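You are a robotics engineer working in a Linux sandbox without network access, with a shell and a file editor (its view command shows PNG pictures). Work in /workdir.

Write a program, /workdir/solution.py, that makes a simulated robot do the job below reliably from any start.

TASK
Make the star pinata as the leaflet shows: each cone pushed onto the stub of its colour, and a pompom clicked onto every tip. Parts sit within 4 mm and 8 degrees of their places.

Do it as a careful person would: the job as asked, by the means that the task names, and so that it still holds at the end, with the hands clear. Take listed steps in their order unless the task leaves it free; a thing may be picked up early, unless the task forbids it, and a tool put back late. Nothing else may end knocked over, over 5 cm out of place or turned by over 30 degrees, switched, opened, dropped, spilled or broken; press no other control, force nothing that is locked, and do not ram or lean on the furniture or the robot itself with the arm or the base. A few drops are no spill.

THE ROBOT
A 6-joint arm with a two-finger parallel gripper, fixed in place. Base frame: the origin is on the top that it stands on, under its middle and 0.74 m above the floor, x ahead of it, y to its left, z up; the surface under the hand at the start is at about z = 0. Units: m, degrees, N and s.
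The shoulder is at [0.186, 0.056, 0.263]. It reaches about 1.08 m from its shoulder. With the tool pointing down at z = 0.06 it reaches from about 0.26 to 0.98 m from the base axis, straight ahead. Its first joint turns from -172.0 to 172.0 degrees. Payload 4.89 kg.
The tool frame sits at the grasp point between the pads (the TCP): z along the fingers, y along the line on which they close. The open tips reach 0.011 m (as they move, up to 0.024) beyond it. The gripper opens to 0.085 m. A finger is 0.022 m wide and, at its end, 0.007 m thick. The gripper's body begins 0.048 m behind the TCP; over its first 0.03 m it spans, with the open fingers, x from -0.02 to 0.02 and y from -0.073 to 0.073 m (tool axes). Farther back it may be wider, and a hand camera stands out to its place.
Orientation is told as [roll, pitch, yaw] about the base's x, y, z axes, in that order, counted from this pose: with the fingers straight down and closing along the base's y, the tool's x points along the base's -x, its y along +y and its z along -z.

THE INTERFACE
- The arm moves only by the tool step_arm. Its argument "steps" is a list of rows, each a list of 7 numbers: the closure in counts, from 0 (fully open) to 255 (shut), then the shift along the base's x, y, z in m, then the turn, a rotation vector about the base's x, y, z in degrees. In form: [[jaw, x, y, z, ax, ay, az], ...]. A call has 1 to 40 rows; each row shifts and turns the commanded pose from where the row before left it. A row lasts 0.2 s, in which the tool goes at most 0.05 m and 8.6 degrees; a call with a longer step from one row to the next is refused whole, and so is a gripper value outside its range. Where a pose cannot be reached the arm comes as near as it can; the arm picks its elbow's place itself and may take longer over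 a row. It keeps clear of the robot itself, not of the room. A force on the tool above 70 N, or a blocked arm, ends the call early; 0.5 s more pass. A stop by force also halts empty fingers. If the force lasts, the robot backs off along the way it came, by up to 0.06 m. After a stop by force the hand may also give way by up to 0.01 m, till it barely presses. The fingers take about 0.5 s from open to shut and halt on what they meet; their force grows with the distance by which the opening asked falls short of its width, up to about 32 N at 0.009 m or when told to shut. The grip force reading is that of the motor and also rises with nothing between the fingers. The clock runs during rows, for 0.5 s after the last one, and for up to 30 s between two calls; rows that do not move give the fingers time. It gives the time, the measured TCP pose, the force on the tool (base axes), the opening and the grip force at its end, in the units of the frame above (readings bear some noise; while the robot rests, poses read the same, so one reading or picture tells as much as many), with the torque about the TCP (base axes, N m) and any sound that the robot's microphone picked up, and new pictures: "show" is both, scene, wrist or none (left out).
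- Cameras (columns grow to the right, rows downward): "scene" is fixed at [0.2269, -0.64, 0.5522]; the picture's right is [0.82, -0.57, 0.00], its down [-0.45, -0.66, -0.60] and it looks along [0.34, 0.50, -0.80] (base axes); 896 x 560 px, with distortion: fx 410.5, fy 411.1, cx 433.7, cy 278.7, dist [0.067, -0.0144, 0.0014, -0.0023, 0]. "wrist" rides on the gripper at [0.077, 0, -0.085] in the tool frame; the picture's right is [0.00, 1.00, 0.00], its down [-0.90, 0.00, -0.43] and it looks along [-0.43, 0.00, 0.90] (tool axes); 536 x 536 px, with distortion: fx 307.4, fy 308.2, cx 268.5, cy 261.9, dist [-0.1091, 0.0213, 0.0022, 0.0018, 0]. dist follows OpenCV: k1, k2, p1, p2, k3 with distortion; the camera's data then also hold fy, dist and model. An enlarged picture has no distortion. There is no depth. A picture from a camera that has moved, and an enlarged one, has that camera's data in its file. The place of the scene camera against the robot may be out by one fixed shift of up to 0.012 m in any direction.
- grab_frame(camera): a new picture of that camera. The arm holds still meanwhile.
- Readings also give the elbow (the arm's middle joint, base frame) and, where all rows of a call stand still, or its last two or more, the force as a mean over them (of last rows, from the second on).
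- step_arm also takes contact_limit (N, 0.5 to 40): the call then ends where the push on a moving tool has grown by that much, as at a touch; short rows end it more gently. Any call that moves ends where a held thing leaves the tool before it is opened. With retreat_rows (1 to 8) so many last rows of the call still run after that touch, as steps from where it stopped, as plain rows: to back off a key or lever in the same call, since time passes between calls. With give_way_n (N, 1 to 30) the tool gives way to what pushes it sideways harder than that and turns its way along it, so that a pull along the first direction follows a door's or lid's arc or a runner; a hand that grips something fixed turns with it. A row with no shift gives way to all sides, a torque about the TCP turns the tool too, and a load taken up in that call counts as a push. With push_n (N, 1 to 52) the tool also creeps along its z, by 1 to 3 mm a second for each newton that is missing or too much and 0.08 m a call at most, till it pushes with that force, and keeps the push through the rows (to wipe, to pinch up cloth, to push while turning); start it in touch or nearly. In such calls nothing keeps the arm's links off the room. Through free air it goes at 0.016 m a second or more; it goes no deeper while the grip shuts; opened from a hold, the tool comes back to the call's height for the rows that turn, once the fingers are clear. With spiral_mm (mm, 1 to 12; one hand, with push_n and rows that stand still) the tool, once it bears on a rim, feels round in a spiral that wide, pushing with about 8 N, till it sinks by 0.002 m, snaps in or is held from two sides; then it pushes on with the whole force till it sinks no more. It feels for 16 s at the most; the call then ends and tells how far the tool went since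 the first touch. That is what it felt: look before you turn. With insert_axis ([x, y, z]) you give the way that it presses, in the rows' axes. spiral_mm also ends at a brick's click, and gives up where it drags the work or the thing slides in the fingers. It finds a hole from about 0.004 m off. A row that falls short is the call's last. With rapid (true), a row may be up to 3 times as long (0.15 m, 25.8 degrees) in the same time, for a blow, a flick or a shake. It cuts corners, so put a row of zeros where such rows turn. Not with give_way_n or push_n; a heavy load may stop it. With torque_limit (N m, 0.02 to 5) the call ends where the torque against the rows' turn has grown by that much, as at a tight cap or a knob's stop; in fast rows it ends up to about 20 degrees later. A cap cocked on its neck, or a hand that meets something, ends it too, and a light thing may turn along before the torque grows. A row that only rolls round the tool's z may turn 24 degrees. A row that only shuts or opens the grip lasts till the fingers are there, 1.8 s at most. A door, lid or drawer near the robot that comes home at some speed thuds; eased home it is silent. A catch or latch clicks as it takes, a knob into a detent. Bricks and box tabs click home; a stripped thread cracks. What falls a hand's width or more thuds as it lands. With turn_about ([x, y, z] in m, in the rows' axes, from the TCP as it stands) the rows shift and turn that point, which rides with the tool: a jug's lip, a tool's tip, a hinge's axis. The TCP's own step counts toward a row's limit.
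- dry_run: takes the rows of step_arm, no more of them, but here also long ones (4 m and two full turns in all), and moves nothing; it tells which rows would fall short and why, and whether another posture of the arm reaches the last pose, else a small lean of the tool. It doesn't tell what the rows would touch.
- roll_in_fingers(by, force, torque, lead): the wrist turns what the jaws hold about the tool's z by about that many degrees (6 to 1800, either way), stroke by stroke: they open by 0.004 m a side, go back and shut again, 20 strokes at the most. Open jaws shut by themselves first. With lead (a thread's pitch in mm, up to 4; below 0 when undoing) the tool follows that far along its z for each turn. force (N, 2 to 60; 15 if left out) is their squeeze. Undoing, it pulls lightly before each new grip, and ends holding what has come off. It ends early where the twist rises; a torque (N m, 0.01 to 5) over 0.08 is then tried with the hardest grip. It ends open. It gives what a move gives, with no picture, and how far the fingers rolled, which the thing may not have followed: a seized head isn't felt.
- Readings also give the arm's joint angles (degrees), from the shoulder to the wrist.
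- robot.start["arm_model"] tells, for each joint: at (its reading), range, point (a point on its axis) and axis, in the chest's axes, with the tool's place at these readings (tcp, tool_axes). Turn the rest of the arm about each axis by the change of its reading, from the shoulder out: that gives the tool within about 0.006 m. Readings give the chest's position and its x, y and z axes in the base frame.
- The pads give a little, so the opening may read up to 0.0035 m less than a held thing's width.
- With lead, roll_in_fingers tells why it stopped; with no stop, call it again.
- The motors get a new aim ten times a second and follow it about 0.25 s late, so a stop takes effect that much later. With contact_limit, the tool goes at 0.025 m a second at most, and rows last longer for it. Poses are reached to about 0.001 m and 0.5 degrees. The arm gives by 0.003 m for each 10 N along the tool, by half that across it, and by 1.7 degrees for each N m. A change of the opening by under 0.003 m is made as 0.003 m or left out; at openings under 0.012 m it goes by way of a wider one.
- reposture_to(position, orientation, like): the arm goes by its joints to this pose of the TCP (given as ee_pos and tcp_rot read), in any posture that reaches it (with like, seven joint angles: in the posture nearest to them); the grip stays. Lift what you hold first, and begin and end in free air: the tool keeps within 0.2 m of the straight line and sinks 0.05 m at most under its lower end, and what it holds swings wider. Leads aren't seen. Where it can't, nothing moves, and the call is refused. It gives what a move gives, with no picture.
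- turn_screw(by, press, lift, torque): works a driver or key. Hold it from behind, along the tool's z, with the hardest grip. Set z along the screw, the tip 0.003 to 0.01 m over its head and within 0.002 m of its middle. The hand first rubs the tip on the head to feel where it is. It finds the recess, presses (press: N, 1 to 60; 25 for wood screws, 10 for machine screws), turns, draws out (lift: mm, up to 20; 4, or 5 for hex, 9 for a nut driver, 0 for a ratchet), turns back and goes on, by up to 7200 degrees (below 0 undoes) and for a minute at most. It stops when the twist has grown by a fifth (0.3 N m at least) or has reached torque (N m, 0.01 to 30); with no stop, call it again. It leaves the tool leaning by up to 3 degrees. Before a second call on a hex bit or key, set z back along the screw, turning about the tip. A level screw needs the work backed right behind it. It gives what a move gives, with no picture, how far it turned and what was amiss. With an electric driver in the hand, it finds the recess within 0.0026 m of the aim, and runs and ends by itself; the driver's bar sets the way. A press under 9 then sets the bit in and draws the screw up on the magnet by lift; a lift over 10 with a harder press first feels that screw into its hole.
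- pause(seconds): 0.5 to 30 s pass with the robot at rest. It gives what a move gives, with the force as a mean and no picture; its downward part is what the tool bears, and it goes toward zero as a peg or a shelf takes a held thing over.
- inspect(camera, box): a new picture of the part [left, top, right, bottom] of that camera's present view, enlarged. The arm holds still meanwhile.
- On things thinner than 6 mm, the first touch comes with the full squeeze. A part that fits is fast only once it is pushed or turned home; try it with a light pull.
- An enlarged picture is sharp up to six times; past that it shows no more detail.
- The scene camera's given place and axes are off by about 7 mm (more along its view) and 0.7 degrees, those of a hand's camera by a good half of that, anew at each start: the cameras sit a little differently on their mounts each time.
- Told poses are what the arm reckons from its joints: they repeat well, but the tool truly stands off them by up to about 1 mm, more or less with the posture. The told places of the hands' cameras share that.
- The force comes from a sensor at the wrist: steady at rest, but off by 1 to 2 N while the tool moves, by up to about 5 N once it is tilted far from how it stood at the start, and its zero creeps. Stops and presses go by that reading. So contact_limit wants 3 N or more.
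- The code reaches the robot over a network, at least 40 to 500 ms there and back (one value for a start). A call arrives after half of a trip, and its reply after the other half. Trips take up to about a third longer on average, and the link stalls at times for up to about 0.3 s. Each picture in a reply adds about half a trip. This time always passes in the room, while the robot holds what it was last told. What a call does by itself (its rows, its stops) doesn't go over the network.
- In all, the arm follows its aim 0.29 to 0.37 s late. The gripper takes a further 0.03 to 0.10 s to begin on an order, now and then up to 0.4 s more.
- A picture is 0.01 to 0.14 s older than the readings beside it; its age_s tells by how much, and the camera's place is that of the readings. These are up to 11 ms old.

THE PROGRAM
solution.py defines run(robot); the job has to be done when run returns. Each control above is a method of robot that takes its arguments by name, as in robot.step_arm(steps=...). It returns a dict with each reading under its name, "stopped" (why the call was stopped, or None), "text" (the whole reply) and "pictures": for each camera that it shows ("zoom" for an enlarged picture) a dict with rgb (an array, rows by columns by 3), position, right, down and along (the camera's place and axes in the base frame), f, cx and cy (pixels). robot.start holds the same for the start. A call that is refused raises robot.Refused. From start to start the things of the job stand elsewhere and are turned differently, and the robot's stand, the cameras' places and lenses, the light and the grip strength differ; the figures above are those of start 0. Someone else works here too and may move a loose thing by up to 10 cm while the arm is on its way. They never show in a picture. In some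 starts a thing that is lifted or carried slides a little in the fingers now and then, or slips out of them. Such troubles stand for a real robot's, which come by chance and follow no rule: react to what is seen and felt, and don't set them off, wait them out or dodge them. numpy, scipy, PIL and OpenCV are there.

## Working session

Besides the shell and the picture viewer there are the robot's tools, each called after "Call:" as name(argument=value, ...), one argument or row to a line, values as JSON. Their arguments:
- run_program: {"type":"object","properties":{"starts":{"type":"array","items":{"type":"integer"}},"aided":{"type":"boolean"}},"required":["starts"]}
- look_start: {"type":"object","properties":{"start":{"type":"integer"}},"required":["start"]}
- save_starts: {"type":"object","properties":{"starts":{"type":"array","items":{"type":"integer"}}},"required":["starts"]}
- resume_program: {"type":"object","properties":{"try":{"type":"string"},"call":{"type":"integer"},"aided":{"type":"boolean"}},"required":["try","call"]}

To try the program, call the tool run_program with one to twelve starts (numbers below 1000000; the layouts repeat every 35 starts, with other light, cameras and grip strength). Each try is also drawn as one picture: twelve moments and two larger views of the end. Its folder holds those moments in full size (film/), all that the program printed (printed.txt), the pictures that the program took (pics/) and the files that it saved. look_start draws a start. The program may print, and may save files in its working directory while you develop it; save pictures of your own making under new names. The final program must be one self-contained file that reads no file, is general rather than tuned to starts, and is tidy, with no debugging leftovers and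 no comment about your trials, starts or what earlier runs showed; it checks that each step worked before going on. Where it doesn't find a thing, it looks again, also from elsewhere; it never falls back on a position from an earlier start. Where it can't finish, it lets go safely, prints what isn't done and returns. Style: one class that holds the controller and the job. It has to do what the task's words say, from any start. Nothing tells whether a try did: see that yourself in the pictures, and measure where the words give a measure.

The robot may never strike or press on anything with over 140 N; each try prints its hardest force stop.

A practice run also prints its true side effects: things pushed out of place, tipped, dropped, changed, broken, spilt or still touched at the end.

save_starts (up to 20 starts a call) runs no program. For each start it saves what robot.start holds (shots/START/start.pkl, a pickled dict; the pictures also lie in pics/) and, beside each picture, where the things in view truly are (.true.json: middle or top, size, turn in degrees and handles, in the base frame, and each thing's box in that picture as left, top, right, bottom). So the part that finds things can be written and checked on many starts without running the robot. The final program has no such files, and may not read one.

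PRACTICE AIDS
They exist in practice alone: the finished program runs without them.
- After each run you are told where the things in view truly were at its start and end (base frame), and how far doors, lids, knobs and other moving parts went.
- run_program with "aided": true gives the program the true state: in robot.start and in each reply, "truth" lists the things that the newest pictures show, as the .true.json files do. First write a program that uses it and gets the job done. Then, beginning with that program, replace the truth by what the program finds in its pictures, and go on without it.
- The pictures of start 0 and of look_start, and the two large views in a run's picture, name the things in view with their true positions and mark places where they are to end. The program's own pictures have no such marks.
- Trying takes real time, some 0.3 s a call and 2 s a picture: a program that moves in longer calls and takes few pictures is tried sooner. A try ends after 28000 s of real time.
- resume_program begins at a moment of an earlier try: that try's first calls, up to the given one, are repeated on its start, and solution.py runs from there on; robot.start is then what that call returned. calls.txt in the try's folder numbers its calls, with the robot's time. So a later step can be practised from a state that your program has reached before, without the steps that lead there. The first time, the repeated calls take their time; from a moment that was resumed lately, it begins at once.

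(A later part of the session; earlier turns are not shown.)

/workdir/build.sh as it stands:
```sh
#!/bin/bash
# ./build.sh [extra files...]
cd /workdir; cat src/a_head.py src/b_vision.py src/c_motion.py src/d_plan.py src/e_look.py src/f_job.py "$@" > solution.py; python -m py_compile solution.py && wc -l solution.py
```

```bash
cd /workdir; cp -r src src_ctx12a; ./build.sh; python tmp/lint.py; wc -l solution.py; sed -n 1,330p solution.py
```

```text
2036 solution.py
unused top ['run']
attrs never read []
unused methods []
unused methods ['__init__']
no doc ['__init__']
long funcs []
long lines []
2036 solution.py
"""Builds the star pinata in the order of its leaflet.

The wrist camera finds the ball, the leaflet and the parts by fitting models of them to its pictures. Each part is
measured in the fingers, and its stub or pin just before it goes on; then it is slid on by feel. A picture of the
ball after each step, and the sound of each click, tell what is done. What has gone wrong is done again.
"""
from collections import Counter
from contextlib import suppress
from types import SimpleNamespace as Record

import cv2
import numpy as np
from scipy.spatial import cKDTree
from scipy.spatial.transform import Rotation

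UP = np.array([0.0, 0.0, 1.0])
SLANT = np.array([0.48, 0.6, 0.64])  # a direction along which no part ever points

# The robot (m, degrees).
TOOL_DOWN = np.diag([-1.0, 1.0, -1.0])
SHOULDER = np.array([0.06, 0.0, 0.263])
UPPER_ARM, FOREARM, WRIST_SIDE, WRIST_LINK, HAND_LENGTH = 0.425, 0.392, 0.134, 0.1, 0.242
JOINT_MIN = np.array([-166.0, -60.0, 10.0, -62.0, 22.0, -171.0])
JOINT_MAX = np.array([166.0, 108.0, 160.0, 269.0, 158.0, 171.0])
FULL_OPENING = 0.0853
CAMERA_PLACE = np.array([0.077, 0.0, -0.085])
CAMERA_TILT = 25.5
PLATE_MIDDLE, PLATE_HALF = np.array([0.005, -0.045, 0.088]), np.array([0.155, 0.175, 0.013])
SHOULDER_SWEEP = 0.226  # how far the shoulder's housing reaches from the first joint's axis
POLE, POLE_HEAD = np.array([-0.09, -0.17]), 0.96  # the mast on the robot's stand, and the height of what it carries
UPPER_ARM_END, FOREARM_END, WRIST_END = 11, 18, 28  # how many of the arm's spheres reach up to these places
CUT_SHORT = ("out of reach", "now the measured one")  # words of a reply whose rows did not all run

# The kit (m, degrees). Distances on the ball count from its centre.
BALL_HEIGHT, BALL_RADIUS, STUB_RISE = 0.098, 0.056, 12.0
STUB_RADIUS, STUB_CHAMFER, SIDE_STUB_END, TOP_STUB_END = 0.016, 0.0025, 0.076, 0.085
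COLLAR_RADIUS, COLLAR_TOP = 0.022, 0.056
STUB_BEARING = {"red": 0, "yellow": 60, "blue": 120, "orange": 180, "green": 240, "purple": 300}
STUBS = (*STUB_BEARING, "pink")
PART_COLOUR = {"rosette": "gold", "pompom": "white"}  # a cone has the colour of its stub
CONE_SAG = 4.3
CONE_LENGTH, PIN_FOOT, POMPOM_LENGTH, ROSETTE_HEIGHT = 0.099, 0.088, 0.026, 0.009
LEAFLET_WIDTH, LEAFLET_HEIGHT, LEAFLET_LEAN, LEAFLET_DEPTH = 0.42, 0.297, 60.0, 0.19
LEAFLET_PLAY, LEAFLET_SWING = 0.024, 21.0  # how far it may be slid along and back, and turned, out of the arm's way
RESTING = {"cone": (CONE_LENGTH, 0.0205, 12.7), "pompom": (POMPOM_LENGTH, 0.012, 0.0),
           "rosette": (ROSETTE_HEIGHT, 0.027, 0.0)}  # length, radius, dip of the axis when lying
FLAP_RINGS = np.array([(0.0248, 0.0041), (0.0229, 0.0084), (0.017, 0.0114), (0.028, 0.0047), (0.028, 0.0093),
                       (0.023, 0.013), (0.019, 0.0143)])  # height and radius of the edges of a pompom's flaps
POMPOM_PROFILE = [(0.0, 0.0118), (0.007, 0.0136), (0.012, 0.0142), (0.018, 0.0142), (0.0225, 0.0127), (0.0265, 0.0093),
                  (0.028, 0.0045)]
FLAP_ROWS, POMPOM_DOME = (0.0, 0.0083, 0.0132, 0.0183), 0.0225  # where its rows of flaps end, and its dome begins
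BLOB_AREA = {"cone": 0.0018, "pompom": 0.0005, "rosette": 0.0015}

# The leaflet's steps. Within a step the order is free.
STEPS = [[("cone", "purple"), ("cone", "green"), ("cone", "red")],
         [("cone", "orange"), ("cone", "blue"), ("cone", "yellow")],
         [("rosette", "pink")], [("cone", "pink")], [("pompom", "pink")],
         [("pompom", "green"), ("pompom", "purple"), ("pompom", "red")],
         [("pompom", "yellow"), ("pompom", "blue"), ("pompom", "orange")]]
WHOLE, ARMS = {entry for step in STEPS for entry in step}, {("cone", stub) for stub in STUB_BEARING}

# For each kind: the opening on the way in, the opening asked (the cones crack in a hard grip), the part's width,
# how far the finger tips pass its axis, and the angles between fingers and axis, the best first. At a negative
# angle the camera is on the other side.
GRIPS = {"cone": Record(open=0.058, shut=0.037, width=0.041, bite=0.0105,
                        leans=(52, 59, 43, 34, 49, 72, 86, 102, 118, 134, -86, -102)),
         "pompom": Record(open=0.04, shut=0.019, width=0.0235, bite=0.006,
                          leans=(42, 52, 60, 31, 18, 75, 90, 120, 135)),
         "rosette": Record(open=0.072, shut=0.044, width=0.0536, bite=0.004, leans=(0, 12, 24)),
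         "ball": Record(open=0.05, shut=0.0, width=0.032, bite=0.016, leans=(0, 15, 30))}
STEEPEST_LEAN = 65  # a grip beyond this only serves to move a part that has fallen over
SHALLOW_BITES = {("cone", 49): 0.004}  # a grip with the very tips, for the edge of the arm's reach

# The ball slides before a side pompom clicks, so these are tapped home against its inertia with the back of the
# shut fingers. The arm lags: told to go out by the stroke and straight back, it turns round after the swing.
TAP_STROKE, TAP_SWING = 0.1, 0.072
HARDEST_PRESS = 46.0  # N, on the top pompom, which the table backs
TAP_DRIFT = 0.02  # how far the taps may carry the ball off
FINGER_BACKS = [Record(base=np.array([0, -s * 0.007, 0.014]), axis=np.array([0.0, s, 0.0])) for s in (1, -1)]
FINGER_TIPS = Record(base=np.array([0, 0, 0.024]), axis=-UP)
MOUNT_VIEWS = [(0.25, 0, 0, 80, 0), (0.5, 0, 0, 80, 0), (0.5, 0, 0, -80, 0), (0.25, 0, 0, -80, 0),
               (0.38, 0, 0, 0, 0.19), (0.38, 0, 0, 0, -0.19), (0.27, 120, 35, 0, 0), (0.27, -120, 35, 0, 0),
               (0.45, 180, 25, 0, 0)]  # distance, bearing, tilt and roll of the camera, and how far it aims to the side
ASTRIDE_OPENING = 0.04  # the fingers turn the star by a side cone without gripping it
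TIGHT, ROOMY = 0.006, 0.014  # the clearance that the hand needs, and that beyond which more is no better
HELD_TRIES = 3  # after so many tries with one grip, the part is set down and taken anew
CLOSE_UP = (0.008, 0.004, 0.002, 0.0015)  # how far off an outline is sought in a close picture, round by round
GONE_BELOW = {"cone": 0.3, "rosette": 0.75, "pompom": 0.2}  # share of a fitted part's outline that has its colour

# Ranges of hue, saturation and brightness once a picture is divided by the table's colour. The foil cones
# mirror the table, which in these terms pales them but keeps their hue.
TABLE_TINT = np.array([1.22, 1.0, 0.72])
COLOURS = {
    "purple": [((-122, -68), (0.24, 1), (0.1, 9))],
    "pink": [((-90, -62), (0.26, 0.54), (0.4, 9)), ((-102, -62), (0.26, 0.64), (1.6, 9)),
             ((-62, -10), (0.26, 0.8), (0.35, 9))],
    "red": [((-30, 12), (0.3, 1), (0.1, 9))],
    "orange": [((17, 35), (0.34, 1), (0.2, 9))],
    "yellow": [((37, 85), (0.32, 1), (0.2, 9)), ((42, 180), (0.12, 0.45), (1.15, 9))],
    "green": [((90, 163), (0.3, 1), (0.12, 1.3))],
    "blue": [((206, 234), (0.42, 1), (0.12, 9))],
    "white": [((192, 232), (0.16, 0.5), (0.15, 9))],
    "paper": [((192, 232), (0.14, 0.45), (0.45, 9))],
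    "table": [((-125, 235), (0, 0.17), (0.35, 1.6))],
}
COLOURS["gold"] = COLOURS["yellow"] + [((180, 232), (0.12, 0.5), (1.4, 9))]  # the flat rosette may mirror the lamp
MIDDLE_HUE = {"purple": (-125, -74), "pink": (-70, -12), "red": (-8, 9)}


def unit(v):
    v = np.asarray(v, float)
    return v / np.maximum(np.linalg.norm(v, axis=-1, keepdims=True), 1e-12)


def turn(axis, degrees):
    """Rotation matrices about the base axis 'x', 'y' or 'z'."""
    a = np.radians(np.asarray(degrees, float))
    i = "xyz".index(axis)
    j, k = (i + 1) % 3, (i + 2) % 3
    m = np.zeros(a.shape + (3, 3))
    m[..., i, i] = 1.0
    m[..., j, j] = m[..., k, k] = np.cos(a)
    m[..., k, j] = np.sin(a)
    m[..., j, k] = -np.sin(a)
    return m


def direction(bearing, rise=0.0):
    b, r = np.broadcast_arrays(np.radians(bearing), np.radians(rise))
    return np.stack([np.cos(b) * np.cos(r), np.sin(b) * np.cos(r), np.sin(r)], -1)


def bearing_of(v):
    return float(np.degrees(np.arctan2(v[1], v[0])))


def angle_between(a, b):
    return float(np.degrees(np.arccos(np.clip(unit(a) @ unit(b), -1.0, 1.0))))


def frame_along(z, x=None):
    """Axes (as columns) with the given z, and with x as near to the given one as can be."""
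    z = unit(z)
    x = np.eye(3)[np.argmin(np.abs(z))] if x is None else np.asarray(x, float)
    x = unit(x - z * (x @ z))
    return np.column_stack([x, np.cross(z, x), z])


def level_frame(z):
    """Axes with the given z and a level x."""
    x = np.cross(UP, z)
    return frame_along(z, x if np.linalg.norm(x) > 0.1 else (0, 1, 0))


def across(v, axis):
    """The part of a vector that is square to an axis."""
    return v - (v @ axis) * axis


def turn_by(vector):
    """The rotation matrix of a rotation vector in degrees."""
    return Rotation.from_rotvec(vector, degrees=True).as_matrix()


def turn_between(start, end):
    """The rotation vector, in degrees, that takes one set of axes to another."""
    return Rotation.from_matrix(end @ start.T).as_rotvec(degrees=True)


def arm_frames(q):
    """Side axis, elbow, wrist, wrist link, TCP and tool axes for joint angles (..., 6)."""
    q = np.asarray(q, float)
    side = direction(q[..., 0] + 90)
    elbow = SHOULDER + UPPER_ARM * direction(q[..., 0], 90 - q[..., 1])
    wrist = elbow + FOREARM * direction(q[..., 0], 90 - q[..., 1] - q[..., 2])
    pitch = q[..., 1] + q[..., 2] - q[..., 3]
    link = direction(q[..., 0], -pitch)
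    axes = (turn("z", q[..., 0]) @ turn("y", pitch) @ turn("x", 90 - q[..., 4])
            @ turn("z", -q[..., 5]) @ TOOL_DOWN)
    tcp = wrist + WRIST_SIDE * side + WRIST_LINK * link + HAND_LENGTH * axes[..., 2]
    return side, elbow, wrist, link, tcp, axes


def joint_angles(tcp, axes):
    """Elbow-up joint angles (..., 6) for tool poses; NaN where the arm cannot take them."""
    w = tcp - HAND_LENGTH * axes[..., 2] - SHOULDER
    with np.errstate(invalid="ignore"):
        out = np.sqrt(w[..., 0] ** 2 + w[..., 1] ** 2 - WRIST_SIDE ** 2)
        q1 = np.degrees(np.arctan2(w[..., 1], w[..., 0]) - np.arctan2(WRIST_SIDE, out))
        m = turn("z", -q1) @ axes @ TOOL_DOWN
        pitch = np.arctan2(m[..., 0, 2], m[..., 2, 2])
        q5 = 90 + np.degrees(np.arcsin(np.clip(m[..., 1, 2], -1, 1)))
        q6 = -np.degrees(np.arctan2(m[..., 1, 0], m[..., 1, 1]))
        f, z = out - WRIST_LINK * np.cos(pitch), w[..., 2] + WRIST_LINK * np.sin(pitch)
        q3 = np.arccos((f * f + z * z - UPPER_ARM ** 2 - FOREARM ** 2) / (2 * UPPER_ARM * FOREARM))
        q2 = np.arctan2(f, z) - np.arctan2(FOREARM * np.sin(q3), UPPER_ARM + FOREARM * np.cos(q3))
        q = np.stack([q1, *np.degrees([q2, q3, q2 + q3 - pitch]), q5, q6], -1)
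        fine = ((q >= JOINT_MIN) & (q <= JOINT_MAX)).all(-1)
    return np.where(fine[..., None], q, np.nan)


def finger_reach(opening):
    """How far the finger tips stand beyond the TCP."""
    return np.sqrt(0.057 ** 2 - (opening / 2 - 0.006) ** 2) - 0.033


def arm_spheres(q):
    """The middles (n, WRIST_END, 3) and the radii of spheres that cover the arm, for joint angles (n, 6)."""
    side, elbow, wrist, link, tcp, axes = arm_frames(q)
    arm = [(SHOULDER + 0.14 * side, 0.08), (elbow + 0.13 * side, 0.075), (elbow + 0.02 * side, 0.07)]
    arm += [(SHOULDER + 0.138 * side + t * (elbow - SHOULDER), 0.062) for t in np.linspace(0.2, 0.9, 8)]
    arm += [(elbow + 0.007 * side + t * (wrist - elbow), 0.05) for t in np.linspace(0.2, 0.9, 7)]
    arm += [(wrist + t * side, 0.049) for t in (-0.018, 0.02, 0.06)]
    arm += [(wrist + WRIST_SIDE * side + t * link, 0.048) for t in (-0.022, 0.01, 0.05)]
    arm += [(tcp - t * axes[..., 2], 0.047) for t in (0.264, 0.235, 0.2, 0.17)]
    return np.stack([middle for middle, _ in arm], 1), [radius for _, radius in arm]


def gaps_to_robot(points, radii):
    """How far the spheres of the arm and the hand keep from the robot's stand and from the links before them."""
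    pole = np.linalg.norm(points[..., :2] - POLE, axis=-1)
    gaps = np.minimum(pole - 0.04, np.maximum(pole - 0.3, POLE_HEAD - points[..., 2]))
    outer = np.s_[:, FOREARM_END - 3:]
    far = points[outer]
    column = np.maximum(np.linalg.norm(far[..., :2] - SHOULDER[:2], axis=-1) - 0.087, far[..., 2] - 0.345)
    pedestal = np.maximum(np.linalg.norm(far[..., :2], axis=-1) - 0.125, far[..., 2] - 0.08)
    plate = box_distance(far - PLATE_MIDDLE, PLATE_HALF)
    plate[:, 3] -= 0.035  # the housing of the first wrist joint juts out
    gaps[outer] = np.minimum.reduce([gaps[outer], plate, column, pedestal])
    for first, link, margin in ((FOREARM_END, np.s_[:UPPER_ARM_END], 0.007),
                                (WRIST_END, np.s_[UPPER_ARM_END:FOREARM_END], 0.0)):
        apart = np.linalg.norm(points[:, first:, None] - points[:, None, link], axis=-1) - radii[link] - margin
        gaps[:, first:] = np.minimum(gaps[:, first:], apart.min(-1))
    return gaps - radii


def hand_spheres(opening):
    """Spheres (x, y, z, radius) in the tool frame that cover the hand."""
    half, tip, k = opening / 2, finger_reach(opening), opening / FULL_OPENING
    spheres = [(0, 0, -0.14, 0.044), (0, 0, -0.115, 0.043), (0, 0, -0.067, 0.022),
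               (-0.05, 0, -0.122, 0.019), (-0.05, 0, -0.099, 0.019),
               (0.088, 0, -0.097, 0.025), (0.058, 0, -0.118, 0.014)]
    for s in (-1, 1):
        knee = np.array([0, s * (0.055 + 0.012 * k), -0.064 - 0.019 * k, 0.014])
        heel = np.array([0, s * (half + 0.024), tip - 0.044, 0.014])
        spheres += [(0, s * 0.024, -0.086, 0.025), knee, (2 * knee + heel) / 3, (knee + 2 * heel) / 3, heel]
        for x in (-1, 1):
            spheres += [(x * 0.01, s * (half + 0.008), tip - 0.046, 0.0105),
                        (x * 0.01, s * (half / 2 + 0.011), tip / 2 - 0.06, 0.011)]
            spheres += [(x * 0.005, s * (half + 0.006), tip - back, 0.0072) for back in (0.006, 0.017, 0.029)]
    return np.array(spheres, float)


def part_spheres(kind, base, axis):
    """Spheres (x, y, z, radius) that cover a loose part."""
    if kind == "rosette":
        ring = base + ROSETTE_HEIGHT / 2 * axis + 0.022 * direction(np.arange(0, 360, 30)) @ frame_along(axis).T
        return np.column_stack([ring, np.full(len(ring), 0.007)])
    chain = {"cone": [(0.016, 0.0225), (0.034, 0.018), (0.05, 0.0145), (0.064, 0.0115), (0.076, 0.009),
                      (0.086, 0.0065), (0.095, 0.005)],
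             "pompom": [(0.013, 0.0145)]}[kind]
    return np.array([[*(base + h * axis), r] for h, r in chain])


def holding(kind, lean):
    """How a part lies in the tool frame when the fingers lean by so much from its axis and stop short of its base."""
    grip, axis = GRIPS[kind], direction(0, lean - 90)
    bite = SHALLOW_BITES.get((kind, lean), grip.bite)
    height = 0.009 if kind == "pompom" and lean > 90 else 0.002 + bite * abs(axis[2]) + 0.011 * abs(axis[0])
    return Record(kind=kind, lean=lean, axis=axis, base=(finger_reach(grip.width) - bite) * UP - height * axis)


def grips_for(kind):
    return [holding(kind, lean) for lean in GRIPS[kind].leans]


def poses_for(held, base, axis):
    """Tool poses all round an axis that bring something in the tool frame to a place."""
    axes = level_frame(axis) @ turn("z", np.arange(0, 360, 10)) @ level_frame(held.axis).T
    return base - axes @ held.base, axes


def in_sight(points, radius, spheres):
    """Which balls round points of the tool frame the wrist camera sees past the spheres."""
    lines, middles = points - CAMERA_PLACE, spheres[:, :3] - CAMERA_PLACE
    lengths = np.linalg.norm(lines, axis=1, keepdims=True)
    ahead = np.clip(unit(lines) @ middles.T, 0, lengths)
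    gaps = np.linalg.norm(middles - ahead[..., None] * unit(lines)[:, None], axis=-1) - spheres[:, 3]
    free = (gaps > radius * ahead / lengths) | (ahead < 0.015)
    local = lines @ turn("y", -CAMERA_TILT)
    return free.all(1) & (np.abs(local[:, :2]).max(1) + radius < 0.8 * local[:, 2])


def joined(ways):
    return Record(**{key: np.concatenate([vars(some)[key] for some in ways]) for key in ("tcp", "axes", "gaps")})


def most_room(options):
    """The most clearance that any of some sets of ways offers, up to what is roomy."""
    room = -1.0
    for ways in options:
        room = max(room, ways.gaps.max())
        if room >= ROOMY:
            return ROOMY
    return room


def box_distance(points, half):
    d = np.abs(points) - half
    return np.linalg.norm(np.maximum(d, 0), axis=-1) + np.minimum(d.max(-1), 0)


def lathe(profile, spacing=0.012):
    """A solid of revolution about z, as rings of points. The solid fills the room between successive rings."""
    heights, radii = np.array(profile, float).T
    along = np.concatenate([[0.0], np.cumsum(np.hypot(np.diff(heights), np.diff(radii)))])
    stations = np.union1d(along, np.arange(0, along[-1], spacing))
    return np.array([np.interp(s, along, radii) * direction(np.arange(0, 360, 7.5)) + np.interp(s, along, heights) * UP
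                     for s in stations])


def leaflet_sheet(reach):
    """A sheet as wide as the leaflet that runs from the middle of its lower edge along a vector."""
    return np.array([[(x, 0, 0) + t * reach for t in np.linspace(0, 1, 12)]
                     for x in np.linspace(-1, 1, 12) * LEAFLET_WIDTH / 2])


SHAPES = {
    "cone": lathe([(0.0, 0.0211), (0.014, 0.0212), (0.022, 0.0203), (0.0226, 0.0194), (PIN_FOOT, 0.0046),
                   (PIN_FOOT + 1e-4, 0.0033), (0.098, 0.0033), (CONE_LENGTH, 0.0025)]),
```

```bash
cd /workdir; sed -n 330,640p solution.py
```

```text
                   (PIN_FOOT + 1e-4, 0.0033), (0.098, 0.0033), (CONE_LENGTH, 0.0025)]),
    "pompom": lathe(POMPOM_PROFILE),
    "pompom skin": lathe([(0.0, 0.005)] + POMPOM_PROFILE, 0.0005),
    "rosette": np.array([[r * direction(b) + h * UP for r, h in ((0.0163, 0), (0.0282, 0), (0.0282, ROSETTE_HEIGHT),
                                                                 (0.0163, ROSETTE_HEIGHT))]
                         for b in np.linspace(0, 360, 49)]),
    "sphere": lathe([(-BALL_RADIUS * np.cos(a), BALL_RADIUS * np.sin(a)) for a in np.linspace(0.3, 2.8, 8)]),
    "foot": lathe([(-BALL_HEIGHT, 0.053), (0.006 - BALL_HEIGHT, 0.053), (-0.05, 0.028)]),
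    **{name: lathe([(COLLAR_TOP - 0.0015, COLLAR_RADIUS), (COLLAR_TOP, COLLAR_RADIUS), (COLLAR_TOP + 1e-4, STUB_RADIUS),
                    (end - STUB_CHAMFER, STUB_RADIUS), (end, STUB_RADIUS - STUB_CHAMFER)])
       for name, end in (("side stub", SIDE_STUB_END), ("top stub", TOP_STUB_END))},
    "ringed stub": lathe([(COLLAR_TOP + ROSETTE_HEIGHT, STUB_RADIUS), (TOP_STUB_END - STUB_CHAMFER, STUB_RADIUS),
                          (TOP_STUB_END, STUB_RADIUS - STUB_CHAMFER)]),
    "board": leaflet_sheet(LEAFLET_HEIGHT * direction(90, LEAFLET_LEAN)),
    "stand": leaflet_sheet(LEAFLET_DEPTH * direction(90)),
    "plate": PLATE_HALF * np.array([[(-1, -1, z), (1, -1, z), (1, 1, z), (-1, 1, z)] for z in (-1, 1)]),
}


def piece(shape, colour, origin, axes):
    """A placed solid. Without a colour it only hides what lies behind it."""
    return Record(rings=SHAPES[shape], colour=colour, origin=np.asarray(origin, float), axes=axes)


def project(view, points):
    """Pixels of points; those behind the camera fall far outside the picture."""
    local = (points - view.eye) @ view.axes
    return view.centre + view.f * local[..., :2] / np.maximum(local[..., 2:], 1e-3)


def rays(view, pixels):
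    flat = (np.asarray(pixels, float) - view.centre) / view.f
    return np.concatenate([flat, np.ones(flat.shape[:-1] + (1,))], -1) @ view.axes.T


def sample(image, pixels, outside=0):
    """The values of an image at pixels."""
    x, y = np.moveaxis(np.rint(np.clip(pixels, -1, 1e4)).astype(int), -1, 0)
    inside = (x >= 0) & (y >= 0) & (x < image.shape[1]) & (y < image.shape[0])
    return np.where(inside, image[y * inside, x * inside], outside)


def silhouette(view, solid):
    """The pixels that a piece covers."""
    mask = np.zeros(view.rgb.shape[:2], np.uint8)
    points = solid.origin + solid.rings @ solid.axes.T
    ahead = (((points - view.eye) @ view.axes[:, 2]) > 0.005).all(1)
    rings = np.rint(16 * np.clip(project(view, points), -2e4, 2e4)).astype(np.int32)
    for k in np.flatnonzero(ahead[1:] & ahead[:-1]):
        cv2.fillConvexPoly(mask, cv2.convexHull(np.vstack(rings[k:k + 2])), 1, shift=4)
    return mask


def table_colour(rgb, blind, former):
    """The colour of the table in a picture, or the former one if the picture shows little of it."""
    pixels = rgb[::4, ::4][~blind[::4, ::4]].astype(float)
    ratio = pixels / former
    alike = (ratio.min(1) > 0.82 * ratio.max(1)) & (pixels[:, 1] > 35)
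    return np.median(pixels[alike], 0) if alike.mean() > 0.2 else former


def colour_masks(smooth, table):
    """Which pixels may show each colour, and their hues."""
    hue, saturation, value = cv2.split(cv2.cvtColor(smooth / table.astype(np.float32), cv2.COLOR_RGB2HSV))
    hue = (hue + 125) % 360 - 125
    masks = {colour: np.any([(hue >= h0) & (hue <= h1) & (saturation >= s0) & (saturation <= s1)
                             & (value >= v0) & (value <= v1) for (h0, h1), (s0, s1), (v0, v1) in ranges], 0)
             for colour, ranges in COLOURS.items()}
    for foil in ("yellow", "gold"):
        masks[foil] |= smooth[..., :2].min(-1) > 245
    return masks, hue


def hidden_by_hand(view, opening, margin):
    """Which pixels the fingers or the palm may cover."""
    size, tip = view.rgb.shape[0], finger_reach(opening)
    grid = (np.mgrid[0:size:4, 0:size:4].T + 1.5).astype(float)
    eye, lines = view.tool[1].T @ (view.eye - view.tool[0]), unit(rays(view, grid)) @ view.tool[1]
    spheres = hand_spheres(opening)
    spheres = spheres[(spheres[:, 2] < tip - 0.04) & (spheres[:, 2] > -0.09)]
    middles = spheres[:, :3] - eye
    hidden = ((middles ** 2).sum(1) - np.maximum(lines @ middles.T, 0) ** 2 < (spheres[:, 3] + margin) ** 2).any(-1)
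    hidden |= -lines[..., 0] > 1.5 * lines[..., 2]
    half = np.array([0.011, 0.0055, 0.019]) + margin
    for side in (-1, 1):
        middle = np.array([0, side * (opening / 2 + 0.0055), tip - 0.019]) - eye
        walls = np.array([middle - half, middle + half])[:, None, None] / (lines + 1e-9)
        hidden |= walls.min(0).max(-1) < walls.max(0).min(-1)
    return cv2.resize(hidden.astype(np.uint8), (size, size), interpolation=cv2.INTER_NEAREST) > 0


def grow(mask, pixels):
    size = 2 * int(max(1, round(pixels))) + 1
    return cv2.dilate(mask.astype(np.uint8), np.ones((size, size), np.uint8)) > 0


def distance_to(view, solid):
    return np.linalg.norm(solid.origin + solid.axes @ solid.rings.mean((0, 1)) - view.eye)


def match_outlines(view, pieces, reach):
    """Seeks the outline of each coloured piece in the picture, at most reach (m) from where it should be.

    Yields the piece's index, points on it, their outward normals in the picture, how many pixels farther out
    the picture shows them (NaN if it does not) and the size of a pixel."""
    masks = [silhouette(view, solid) for solid in pieces]
    covered = view.blind.copy()
    for index in np.argsort([distance_to(view, solid) for solid in pieces]):
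        solid, mask = pieces[index], masks[index]
        if solid.colour and mask.any():
            pixel = distance_to(view, solid) / view.f
            border = np.vstack(cv2.findContours(mask, cv2.RETR_LIST, cv2.CHAIN_APPROX_NONE)[0])[:, 0]
            border = border[::max(1, len(border) // 200)]
            soft = cv2.GaussianBlur(mask.astype(np.float32), (0, 0), 2.0)
            normals = -unit(np.stack([sample(soft, border + step) - sample(soft, border - step)
                                      for step in np.eye(2)], -1))
            alike = sum((other for k, other in enumerate(masks) if k != index and pieces[k].colour == solid.colour),
                        covered.astype(np.uint8))
            depth = max(2.0, 0.0015 / pixel)
            seen = np.all([sample(alike, border + t * normals, 1) == 0 for t in (-depth, 0, depth)], 0)
            border, normals = border[seen], normals[seen]
            if len(border) > 3:
                span = max(reach / pixel, 1.5)
                step = max(0.5, span / 24)
                window, edge = int(max(2.0, 0.003 / pixel, span / 2) / step), int(max(1.0, 1.25 / step))
                t = np.arange(-int(span / step) - window, int(span / step) + window + 1) * step
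                line = (border[:, None] + t[:, None] * normals[:, None]).astype(np.float32)
                total = np.cumsum(sample(view.masks[solid.colour], line), 1)
                tone = cv2.remap(view.tone, line, None, cv2.INTER_LINEAR, borderMode=cv2.BORDER_REPLICATE)
                k = np.arange(window, len(t) - window)
                gate = (2 * total[:, k] - total[:, k - window] - total[:, k + window]) / window
                contrast = np.linalg.norm(tone[:, k + edge] - tone[:, k - edge], axis=-1)
                best = np.argmax(gate * contrast * (1 - 0.3 * np.abs(t[k]) / span), 1)
                found = (gate[np.arange(len(best)), best] > 0.3) & (best > 0) & (best < len(k) - 1)
                local = solid.rings.reshape(-1, 3)
                nearest = cKDTree(project(view, solid.origin + local @ solid.axes.T)).query(border)[1]
                yield index, local[nearest], normals, np.where(found, t[k][best], np.nan), pixel
        covered |= mask > 0


def fit_outlines(scenes, start, spread, reaches):
    """Moves a model until its outlines lie on those in the pictures.

    scenes(x) lists (view, pieces) for the parameters x, which may stray from start by about spread.
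    Returns the parameters and the share of the outlines that agree with the pictures."""
    start, spread = np.array(start, float), np.array(spread, float)
    x, share = start.copy(), 0.0
    for reach in reaches:
        matches = [(k, *match) for k, (view, pieces) in enumerate(scenes(x))
                   for match in match_outlines(view, pieces, reach)]
        if sum(len(match[2]) for match in matches) < 12:
            return x, 0.0

        def outward(state):
            placed, parts = scenes(state), []
            for k, index, local, normals, _, pixel in matches:
                view, solid = placed[k][0], placed[k][1][index]
                parts.append((project(view, solid.origin + local @ solid.axes.T) * normals).sum(1) * pixel)
            return np.concatenate(parts)

        gaps = np.concatenate([match[4] * match[5] for match in matches])
        pixels = np.concatenate([np.full(len(match[4]), match[5]) for match in matches])
        found, gaps = ~np.isnan(gaps), np.nan_to_num(gaps)
        now = outward(x)
        slope = np.column_stack([(outward(x + 0.01 * s) - now) / 0.01 for s in np.diag(spread)])
        noise, step = np.maximum(np.maximum(pixels, 0.0003), reach / 4), np.zeros(len(x))
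        for _ in range(8):
            weight = found / (noise ** 2 + (gaps - slope @ step) ** 2) / 8
            step = np.linalg.solve((slope.T * weight) @ slope + np.eye(len(x)),
                                   (slope.T * weight) @ gaps - (x - start) / spread)
        x = x + step * spread
        share = np.mean(found & (np.abs(gaps - slope @ step) < np.maximum(0.0009, 1.3 * pixels)))
    return x, float(share)


def likeness(view, solid, hidden):
    """How well a piece explains the picture: its colour within the outline less that just outside it,
    the share of the table just outside it, and the share of the piece that is in sight."""
    mask = silhouette(view, solid)
    band = int(max(3, 0.005 * view.f / distance_to(view, solid)))
    x, y, w, h = cv2.boundingRect(mask)
    if min(x, y) < 1 or x + w >= mask.shape[1] or y + h >= mask.shape[0] or not w:
        return 0.0, 0.0, 0.0
    window = np.s_[max(0, y - band):y + h + band, max(0, x - band):x + w + band]
    body, shown = mask[window] > 0, ~hidden[window]
    inside, around = body & shown, grow(body, band) & ~body & shown
    if not inside.any() or not around.any():
        return 0.0, 0.0, 0.0
    colour = view.masks[solid.colour][window]
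    return (colour[inside].sum() / (inside.sum() + colour[around].sum()), view.masks["table"][window][around].mean(),
            inside.sum() / body.sum())


def part_piece(part, colour=True):
    return piece(part.kind, colour and part.colour, part.base, frame_along(part.axis, SLANT))


def resting(kind, colour, spot, posture, bearing=0.0):
    """A part on the table with its middle above a spot. Only a pompom comes to rest 'inverted', on its dome."""
    length, radius, dip = RESTING[kind]
    axis, height = {"upright": (UP, 0.0), "lying": (direction(bearing, -dip), radius * np.cos(np.radians(dip))),
                    "inverted": (direction(bearing, -72.0), 0.0255)}[posture]
    base = np.array([spot[0], spot[1], height]) - 0.35 * length * axis * (1, 1, 0)
    return Record(kind=kind, colour=colour, base=base, axis=axis, spot=np.array(spot[:2]), posture=posture,
                  bearing=bearing)


def stood_up(part):
    """A pompom is about as long as it is wide. Only to be moved, it can be gripped as if it stood, however it lies."""
    if part.kind == "pompom":
        vars(part).update(vars(resting(part.kind, part.colour, part.base + POMPOM_LENGTH / 2 * part.axis, "upright")))
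    return part


def refit(views, part, others, reaches):
    """A part on the table, moved to where the pictures show it, and how well it agrees with them."""
    def moved(x):
        return resting(part.kind, part.colour, x[:2], part.posture, x[2])

    x, share = fit_outlines(lambda x: [(view, [part_piece(moved(x))] + others) for view in views],
                            [*part.spot, part.bearing], [0.02, 0.02, 30.0], reaches)
    return moved(x), share


def explain_blob(view, kind, colour, middle, hidden, postures):
    """The pose on the table in which a part best explains a blob round a pixel, and its likeness."""
    tried = []
    for posture in postures:
        for bearing in np.arange(0, 360, 20) if posture == "lying" else [0.0]:
            aim, part = middle, None
            for _ in range(2):
                ray = rays(view, aim)
                spot = view.eye - ray * (view.eye[2] - 0.015) / min(ray[2], -0.1)
                part = resting(kind, colour, spot, posture, bearing)
                moments = cv2.moments(silhouette(view, part_piece(part)), True)
                if moments["m00"]:
                    aim = aim + middle - np.array([moments["m10"], moments["m01"]]) / moments["m00"]
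            tried.append((likeness(view, part_piece(part), hidden)[0], part))
    return max(tried, key=lambda entry: entry[0])


def stands_out(view, pompom, hidden):
    """Whether a white patch has the shading of a pompom, and is not just a gleam on the table."""
    tone = view.tone[grow(silhouette(view, part_piece(pompom)), 2) & ~hidden][:, 2]
    return tone.std() > 0.075 * tone.mean()


def patches(view, mask, kind, colour, crowded):
    """The middles of the patches in a mask that have the size and the hue of a part.

    Where it may be crowded, a pompom may touch another or the leaflet: then each bulge of a large patch counts."""
    def size(pixel, area):
        ray = rays(view, pixel)
        depth = view.eye[2] / max(-ray[2], 1e-3)
        near = depth < 1.0 and np.linalg.norm(view.eye + depth * ray - SHOULDER) < 1.25
        return near * area * (depth / view.f) ** 2 / np.linalg.norm(ray) / BLOB_AREA[kind]

    _, labels, stats, middles = cv2.connectedComponentsWithStats(mask)
    low, high = MIDDLE_HUE.get(colour, (-125, 235))
    for label, (x, y, w, h, area) in list(enumerate(stats))[1:]:
        if (0.3 < size(middles[label], area) < 2.6 and min(x, y) > 1 and max(x + w, y + h) < len(mask) - 1
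                and low < np.median(view.hue[labels == label]) < high):
            yield middles[label]
        if crowded and kind == "pompom" and size(middles[label], area) > 1.8:
            room = cv2.distanceTransform((labels == label).astype(np.uint8), cv2.DIST_L2, 5)
            room = cv2.GaussianBlur(room, (0, 0), 1)
            peaks = np.argwhere((room > 3) & (room == cv2.dilate(room, np.ones((9, 9)))))
            yield from (np.array([x, y], float) for y, x in peaks if 0.6 < size((x, y), np.pi * room[y, x] ** 2) < 1.8)


def find_parts(view, kinds, others, crowded):
    """The parts of the given (kind, colour) that stand or lie on the table in a picture."""
    hidden = view.blind.copy()
    for solid in others:
        hidden |= grow(silhouette(view, solid), 2)
    found = []
    for kind, colour in kinds:
        mask = cv2.morphologyEx((view.masks[colour] & ~hidden).astype(np.uint8), cv2.MORPH_CLOSE, np.ones((3, 3)))
        for middle in patches(view, mask, kind, colour, crowded):
            best = None
            for posture in ("upright", "lying") if kind == "cone" else ("upright",):
                score, part = explain_blob(view, kind, colour, middle, hidden, [posture])
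                if score > 0.3 and (best is None or best.score < 0.75):
                    part, share = refit([view], part, others, (0.01, 0.005, 0.003))
                    score, table, shown = likeness(view, part_piece(part), hidden)
                    part.score = (score + share) / 2 - 0.05 * (posture != "upright")
                    if (table > 0.3 and shown > 0.55 and part.score > (best.score if best else 0.6)
                            and (kind != "pompom" or stands_out(view, part, hidden))):
                        best = part
                if best and best.score >= 0.75:
                    break
            found += [best] if best else []
    return found


def gone(view, part, hidden):
    """Whether a picture shows the place of a part without the part."""
    score, _, shown = likeness(view, part_piece(part), hidden)
    return shown > 0.7 and score < 0.15 and np.linalg.norm(part.base - view.eye) < 0.8


def star_part(ball, kind, colour, sagging=True):
    """Where a part sits on the ball. The side cones sag a little on their stubs."""
    if colour == "pink":
        axis = UP
        base = (COLLAR_TOP + (kind != "rosette") * ROSETTE_HEIGHT) * UP
    else:
        axis = direction(ball.bearing + STUB_BEARING[colour], STUB_RISE - sagging * CONE_SAG)
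        base = (COLLAR_TOP + sagging * 0.0015) * direction(ball.bearing + STUB_BEARING[colour], STUB_RISE)
    return Record(kind=kind, colour=PART_COLOUR.get(kind, colour), stub=colour,
                  base=ball.centre + base + (kind == "pompom") * PIN_FOOT * axis, axis=axis)
```

```bash
cd /workdir; sed -n 640,910p solution.py
```

```text
                  base=ball.centre + base + (kind == "pompom") * PIN_FOOT * axis, axis=axis)


def stub_piece(ball, colour, ringed):
    """A stub. The top one may be ringed by the rosette, which hides its collar."""
    shape = "side stub" if colour != "pink" else "ringed stub" if ringed else "top stub"
    return piece(shape, colour, ball.centre, frame_along(stub_end(ball, colour)[1], SLANT))


def ball_pieces(ball, fitted):
    """The ball with the parts that are on it."""
    return ([piece(shape, None, ball.centre, np.eye(3)) for shape in ("sphere", "foot")]
            + [stub_piece(ball, stub, ("rosette", "pink") in fitted) for stub in STUBS if ("cone", stub) not in fitted]
            + [part_piece(star_part(ball, *entry)) for entry in sorted(fitted)])


def plain(pieces):
    """The same pieces as things that only hide others."""
    return [Record(rings=solid.rings, colour=None, origin=solid.origin, axes=solid.axes) for solid in pieces]


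def ball_at(x):
    return Record(centre=np.array([x[0], x[1], BALL_HEIGHT]), bearing=x[2])


def refit_ball(views, ball, fitted, others, reaches):
    x, share = fit_outlines(lambda x: [(view, ball_pieces(ball_at(x), fitted) + others) for view in views],
                            [*ball.centre[:2], ball.bearing], [0.02, 0.02, 15.0], reaches)
    return ball_at(x), share


def find_ball(view, fitted, others):
    """The ball, if a picture shows at least four of its stubs or of the cones on them."""
    spots = np.mgrid[-0.5:0.5:0.01, -0.5:0.5:0.01].reshape(2, -1).T
    sight = view.axes[:, 2] / max(-view.axes[2, 2], 0.5)
    spots += (view.eye + (view.eye[2] - BALL_HEIGHT) * sight)[:2]
    centres = np.column_stack([spots, np.full(len(spots), BALL_HEIGHT)])
    blur = 0.006 * view.f / max(view.eye[2] - BALL_HEIGHT, 0.15)
    soft = {colour: cv2.GaussianBlur((view.masks[colour] & ~view.blind).astype(np.float32), (0, 0), blur)
            for colour in STUBS}
    bearings = np.arange(0, 360, 10)
    around = project(view, centres + 0.069 * direction(bearings, STUB_RISE)[:, None])
    score = sample(soft["pink"], project(view, centres + 0.077 * UP)) + sum(
        np.roll(sample(soft[colour], around), -offset // 10, 0) for colour, offset in STUB_BEARING.items())
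    k, spot = np.unravel_index(np.argmax(score), score.shape)
    if score[k, spot] < 2.8:
        return None
    ball, share = refit_ball([view], ball_at([*spots[spot], bearings[k]]), fitted, others, (0.012, 0.006, 0.003, 0.003))
    return ball if share > 0.4 else None


def leaflet_pieces(leaflet):
    return [piece(shape, "board", leaflet.foot, turn("z", leaflet.bearing)) for shape in ("board", "stand")]


def find_leaflet(views, ball, others):
    """The leaflet: the place, facing the ball, where most pictures show paper on its board and none beside it."""
    cell, shares = 0.02, (0.1, 0.35, 0.6, 0.85, 1.15)
    grid = np.stack(np.meshgrid(*[np.arange(-1.3, 1.3, cell)] * 2, [0.0]), -1)[:, :, 0]
    slope = LEAFLET_HEIGHT * direction(90, LEAFLET_LEAN)
    votes = np.zeros((len(shares), len(views), *grid.shape[:2]), np.float32)
    for k, view in enumerate(views):
        hidden = view.blind | np.any([silhouette(view, solid) for solid in others], 0)
        paper = cv2.morphologyEx((view.masks["paper"] & ~hidden).astype(np.uint8), cv2.MORPH_CLOSE, np.ones((13, 13)))
        view.masks["board"] = cv2.morphologyEx(paper, cv2.MORPH_OPEN, np.ones((5, 5))) > 0
        vote = np.where(hidden, 0, 2.0 * view.masks["board"] - 1)
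        votes[:, k] = [sample(vote, project(view, grid + share * slope[2] * UP)) for share in shares]
    evidence = votes.sum(1) / np.sqrt(np.maximum(np.abs(votes).sum(1), 1))
    best = (0.0, None)
    for bearing in np.arange(0, 360, 6):
        total = 0
        for level, share in zip(evidence, shares):
            kernel = np.zeros((41, 41), np.float32)
            for aside in np.linspace(-0.26, 0.26, 14):
                x, y, _ = np.rint(turn("z", bearing) @ (share * slope + (aside, 0, 0)) / cell).astype(int)
                kernel[20 + y, 20 + x] += 1.0 if share < 1 and abs(aside) < LEAFLET_WIDTH / 2 else -0.5
            total = total + cv2.filter2D(level, -1, kernel, borderType=cv2.BORDER_CONSTANT)
        total *= (grid - ball.centre) @ direction(bearing + 90) > 0.04
        if total.max() > best[0]:
            best = (total.max(), [*grid.reshape(-1, 3)[total.argmax(), :2], bearing])
    if best[0] < 30:
        return None

    def placed(x):
        return Record(foot=np.array([x[0], x[1], 0.0]), bearing=x[2])

    x, share = fit_outlines(lambda x: [(view, leaflet_pieces(placed(x)) + others) for view in views],
                            best[1], [0.05, 0.05, 15.0], (0.04, 0.04, 0.02, 0.012, 0.012))
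    return Record(**vars(placed(x)), share=share)


def remounted(view, mount):
    """A view from a camera that sits off its told place by mount: a shift and a turn in the tool frame."""
    tool = view.tool[1]
    twist = turn_by(tool @ mount[3:])
    return Record(**{**vars(view), "eye": view.told[0] + tool @ mount[:3], "axes": twist @ view.told[1]})


def fit_mount(views, ball, others):
    """The camera's mount and the ball's place that make pictures of the ball from several sides agree."""
    def scenes(x):
        pieces = ball_pieces(ball_at(x), set()) + others
        return [(remounted(view, x[3:]), pieces) for view in views]

    x, share = fit_outlines(scenes, [*ball.centre[:2], ball.bearing] + 6 * [0.0],
                            [0.02, 0.02, 10.0] + 3 * [0.006] + 3 * [0.5], np.geomspace(0.025, 0.0012, 10))
    return x[3:], ball_at(x), share


def displaced(solid, pivot, x):
    """A piece shifted by x[:3] and turned about a pivot by x[3:]."""
    twist = turn_by(x[3:])
    return Record(rings=solid.rings, colour=solid.colour, origin=pivot + x[:3] + twist @ (solid.origin - pivot),
                  axes=twist @ solid.axes)


def fit_piece(views, solid, pivot, others, spread, reaches):
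    """A piece moved to where the pictures show it, and how well it agrees with them.

    spread tells how far it may be off: across its axis, along it (m) and in tilt (degrees)."""
    def placed(x):
        return displaced(solid, pivot, np.concatenate([solid.axes @ x[:3], solid.axes[:, :2] @ x[3:]]))

    x, share = fit_outlines(lambda x: [(view, [placed(x)] + others) for view in views], np.zeros(5),
                            np.repeat(spread, (2, 1, 2)), reaches)
    return placed(x), share


def edges_in(view, blur):
    """The edges of a picture, as complex numbers of size 0 to 1 whose angle is twice that of the edge's normal."""
    grey = np.log(cv2.GaussianBlur(view.rgb.astype(np.float32).mean(-1), (0, 0), blur) + 12)
    slope = (cv2.Sobel(grey, -1, 1, 0) + 1j * cv2.Sobel(grey, -1, 0, 1)) / 8
    return np.where(view.blind, 0, slope ** 2 / (np.abs(slope) ** 2 + 0.012 ** 2))


def centre_pompom(view, solid, reach):
    """A pompom shifted across its axis to where a close picture shows its rings of flaps, and how clear they are.

    It mirrors its surroundings, so this goes by the direction of edges alone."""
    axis = solid.axes[:, 2]
    middle = solid.origin + 0.02 * axis
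    pixel = (middle - view.eye) @ view.axes[:, 2] / view.f
    edges = edges_in(view, 1.5)
    heights, radii = FLAP_RINGS.T[..., None, None]
    spokes = radii * direction(np.arange(0, 360, 3)) @ solid.axes.T
    points = solid.origin + heights * axis + spokes
    facing = (unit(spokes + (heights - 0.014) * axis) * unit(view.eye - points)).sum(-1) > -0.25
    places = project(view, points)
    tangents = unit(np.roll(places, 1, 1) - np.roll(places, -1, 1)) @ (1, 1j)
    rings = np.zeros_like(edges)
    columns, rows = np.clip(np.rint(places[facing]).astype(int), 0, len(edges) - 1).T
    np.add.at(rings, (rows, columns), -tangents[facing] ** 2)
    match = np.fft.ifft2(np.fft.fft2(edges) * np.fft.fft2(rings).conj()).real / facing.sum()
    span = int(reach / pixel)
    match = cv2.GaussianBlur(np.roll(match, (span, span), (0, 1)), (0, 0), 0.00025 / pixel)
    match = match[:2 * span + 1, :2 * span + 1]
    ray = rays(view, project(view, middle) + np.array(np.unravel_index(match.argmax(), match.shape))[::-1] - span)
    shift = view.eye + ray * ((middle - view.eye) @ axis) / (ray @ axis) - middle
    return displaced(solid, middle, np.append(shift, np.zeros(3))), match.max()


def examine(view, pompom, others):
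    """A loose pompom as a close picture from above shows it. Its outline alone hardly tells how it lies;
    the grain of its flaps and its smooth underside do."""
    edges, skin = edges_in(view, 1.0), SHAPES["pompom skin"]
    heights = skin[..., 2]
    ringed = (np.abs(heights[..., None] - FLAP_ROWS).min(-1) < 0.0008) | (heights > POMPOM_DOME)

    def grain(part):
        places = project(view, part.base + skin @ frame_along(part.axis).T)
        points, seen = places @ (1, 1j), sample(edges, places)
        tangents = np.roll(points, -1, 1) - np.roll(points, 1, 1)
        agreement = np.where(ringed, -1, 1) * (seen * tangents.conj() / tangents).real
        return np.average(np.where(heights > 0, agreement, 0.5 - np.abs(seen)),
                          weights=np.maximum((np.gradient(points, axis=0).conj() * tangents).imag, 1e-9))

    poses = ([("upright", 0.0)] + [("lying", bearing) for bearing in range(0, 360, 45)]
             + [("inverted", bearing) for bearing in range(0, 360, 90)])
    fits = [refit([view], resting("pompom", pompom.colour, pompom.spot, *pose), others, CLOSE_UP) for pose in poses]
    return max(fits, key=lambda fit: fit[1] + 2 * grain(fit[0]))[0]


def kit_spheres(ball, fitted, loose, skip=None, slack=0.0):
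    """Spheres (x, y, z, radius) that cover the kit, but for a loose part, or a stub with its parts, to skip."""
    found = [[(0.0, 0.0, -1.0, 0.0)]] + [part_spheres(part.kind, part.base, part.axis) - (0, 0, 0, slack)
                                         for part in loose if part is not skip]
    if ball is not None:
        foot = ball.centre + 0.04 * direction(np.arange(0, 360, 30)) - (BALL_HEIGHT - 0.006) * UP
        found += [[(*ball.centre, 0.058), (*(ball.centre - 0.07 * UP), 0.036)], np.column_stack([foot, [0.016] * 12])]
        for stub in STUBS:
            if stub != skip and ("cone", stub) not in fitted:
                end, axis = stub_end(ball, stub)
                found.append([(*(end - 0.011 * axis), 0.019)])
        for part in (star_part(ball, kind, stub) for kind, stub in fitted if stub != skip):
            found.append(part_spheres(part.kind, part.base, part.axis))
    return np.vstack(found)


def overhung(part, obstacles):
    """Whether a loose part would meet something above it when it is lifted."""
    spheres = part_spheres(part.kind, part.base, part.axis)[:, None]
    gaps = [(np.linalg.norm(spheres[..., :3] + rise * UP - obstacles[:, :3], axis=-1)
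             - spheres[..., 3] - obstacles[:, 3]).min() for rise in (0.0, 0.01, 0.02, 0.03)]
    return min(gaps) < min(TIGHT, gaps[0] - 0.002)


def stub_end(ball, stub):
    axis = star_part(ball, "cone", stub, sagging=False).axis
    return ball.centre + (TOP_STUB_END if stub == "pink" else SIDE_STUB_END) * axis, axis


def outwardness(ball, stub):
    """How far a stub points away from the robot."""
    return stub_end(ball, stub)[1] @ unit((ball.centre - SHOULDER) * (1, 1, 0))


def places_between(ball, goal):
    """Places of the ball, close together, on its straight way to a goal."""
    shift, twist = goal.centre - ball.centre, goal.bearing - ball.bearing
    return [Record(centre=ball.centre + share * shift, bearing=ball.bearing + share * twist)
            for share in np.linspace(0, 1, int(max(np.linalg.norm(shift) / 0.02, abs(twist) / 8)) + 2)]


def carried(tcp, axes, ball, place):
    """Tool poses as they become when they go along with the ball to another place."""
    twist = turn("z", place.bearing - ball.bearing)
    return place.centre + (tcp - ball.centre) @ twist.T, twist @ axes


def seat_of(ball, kind, stub):
    """What a part goes onto: its piece, its end and axis, how deep the part slides on and how wide it is."""
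    if kind == "pompom":
        cone = star_part(ball, "cone", stub)
        return Record(piece=part_piece(cone), length=CONE_LENGTH, end=cone.base + CONE_LENGTH * cone.axis,
                      axis=cone.axis, depth=CONE_LENGTH - PIN_FOOT, radius=0.007)
    end, axis = stub_end(ball, stub)
    return Record(piece=stub_piece(ball, stub, kind == "cone"), length=(end - ball.centre) @ axis, end=end, axis=axis,
                  depth=(end - star_part(ball, kind, stub, sagging=False).base) @ axis, radius=STUB_RADIUS)


def leaflet_distance(leaflet, points):
    """Distance to the wedge that holds the leaflet and its stand. Until it is found it may stand anywhere."""
    if leaflet is None:
        return np.maximum(points[..., 2] - 0.26, 0.36 - np.linalg.norm(points[..., :2] - SHOULDER[:2], axis=-1))
    x, y, z = np.moveaxis((points - leaflet.foot) @ turn("z", leaflet.bearing), -1, 0)
    _, c, s = direction(90, LEAFLET_LEAN)
    faces = np.array([np.abs(x) - LEAFLET_WIDTH / 2, z * c - y * s,
                      np.maximum(y * c + z * s - LEAFLET_HEIGHT, y - LEAFLET_DEPTH)])
    return np.linalg.norm(np.maximum(faces, 0), axis=0) + np.minimum(faces.max(0), 0) - 0.008


def swung_back(leaflet, done, twist):
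    """The leaflet once its end near the robot, turned back by so many degrees already, is turned back to twist.

    Its middle gives way only in the first third of the swing."""
    axes = turn("z", leaflet.bearing)
    side = np.sign((leaflet.foot - SHOULDER) @ axes[:, 0])
    shift = LEAFLET_PLAY * np.diff(np.minimum(3 * np.array([done, twist]) / LEAFLET_SWING, 1)) * axes @ (side, 1, 0)
    bearing = leaflet.bearing - side * (twist - done)
    return Record(foot=leaflet.foot + shift + (axes - turn("z", bearing)) @ (0, 0.085, 0), bearing=bearing)


def top_edge(leaflet):
    """The tool pose that holds the leaflet by the middle of its top edge. The tool's x points to the near end."""
    board = turn("z", leaflet.bearing) @ frame_along(direction(90, LEAFLET_LEAN), (1, 0, 0))
    edge = leaflet.foot + LEAFLET_HEIGHT * board[:, 2]
    return edge, frame_along(-board[:, 2], np.sign((SHOULDER - edge) @ board[:, 0]) * board[:, 0])


class Setback(Exception):
    """A step did not work out; it can be tried again."""
```

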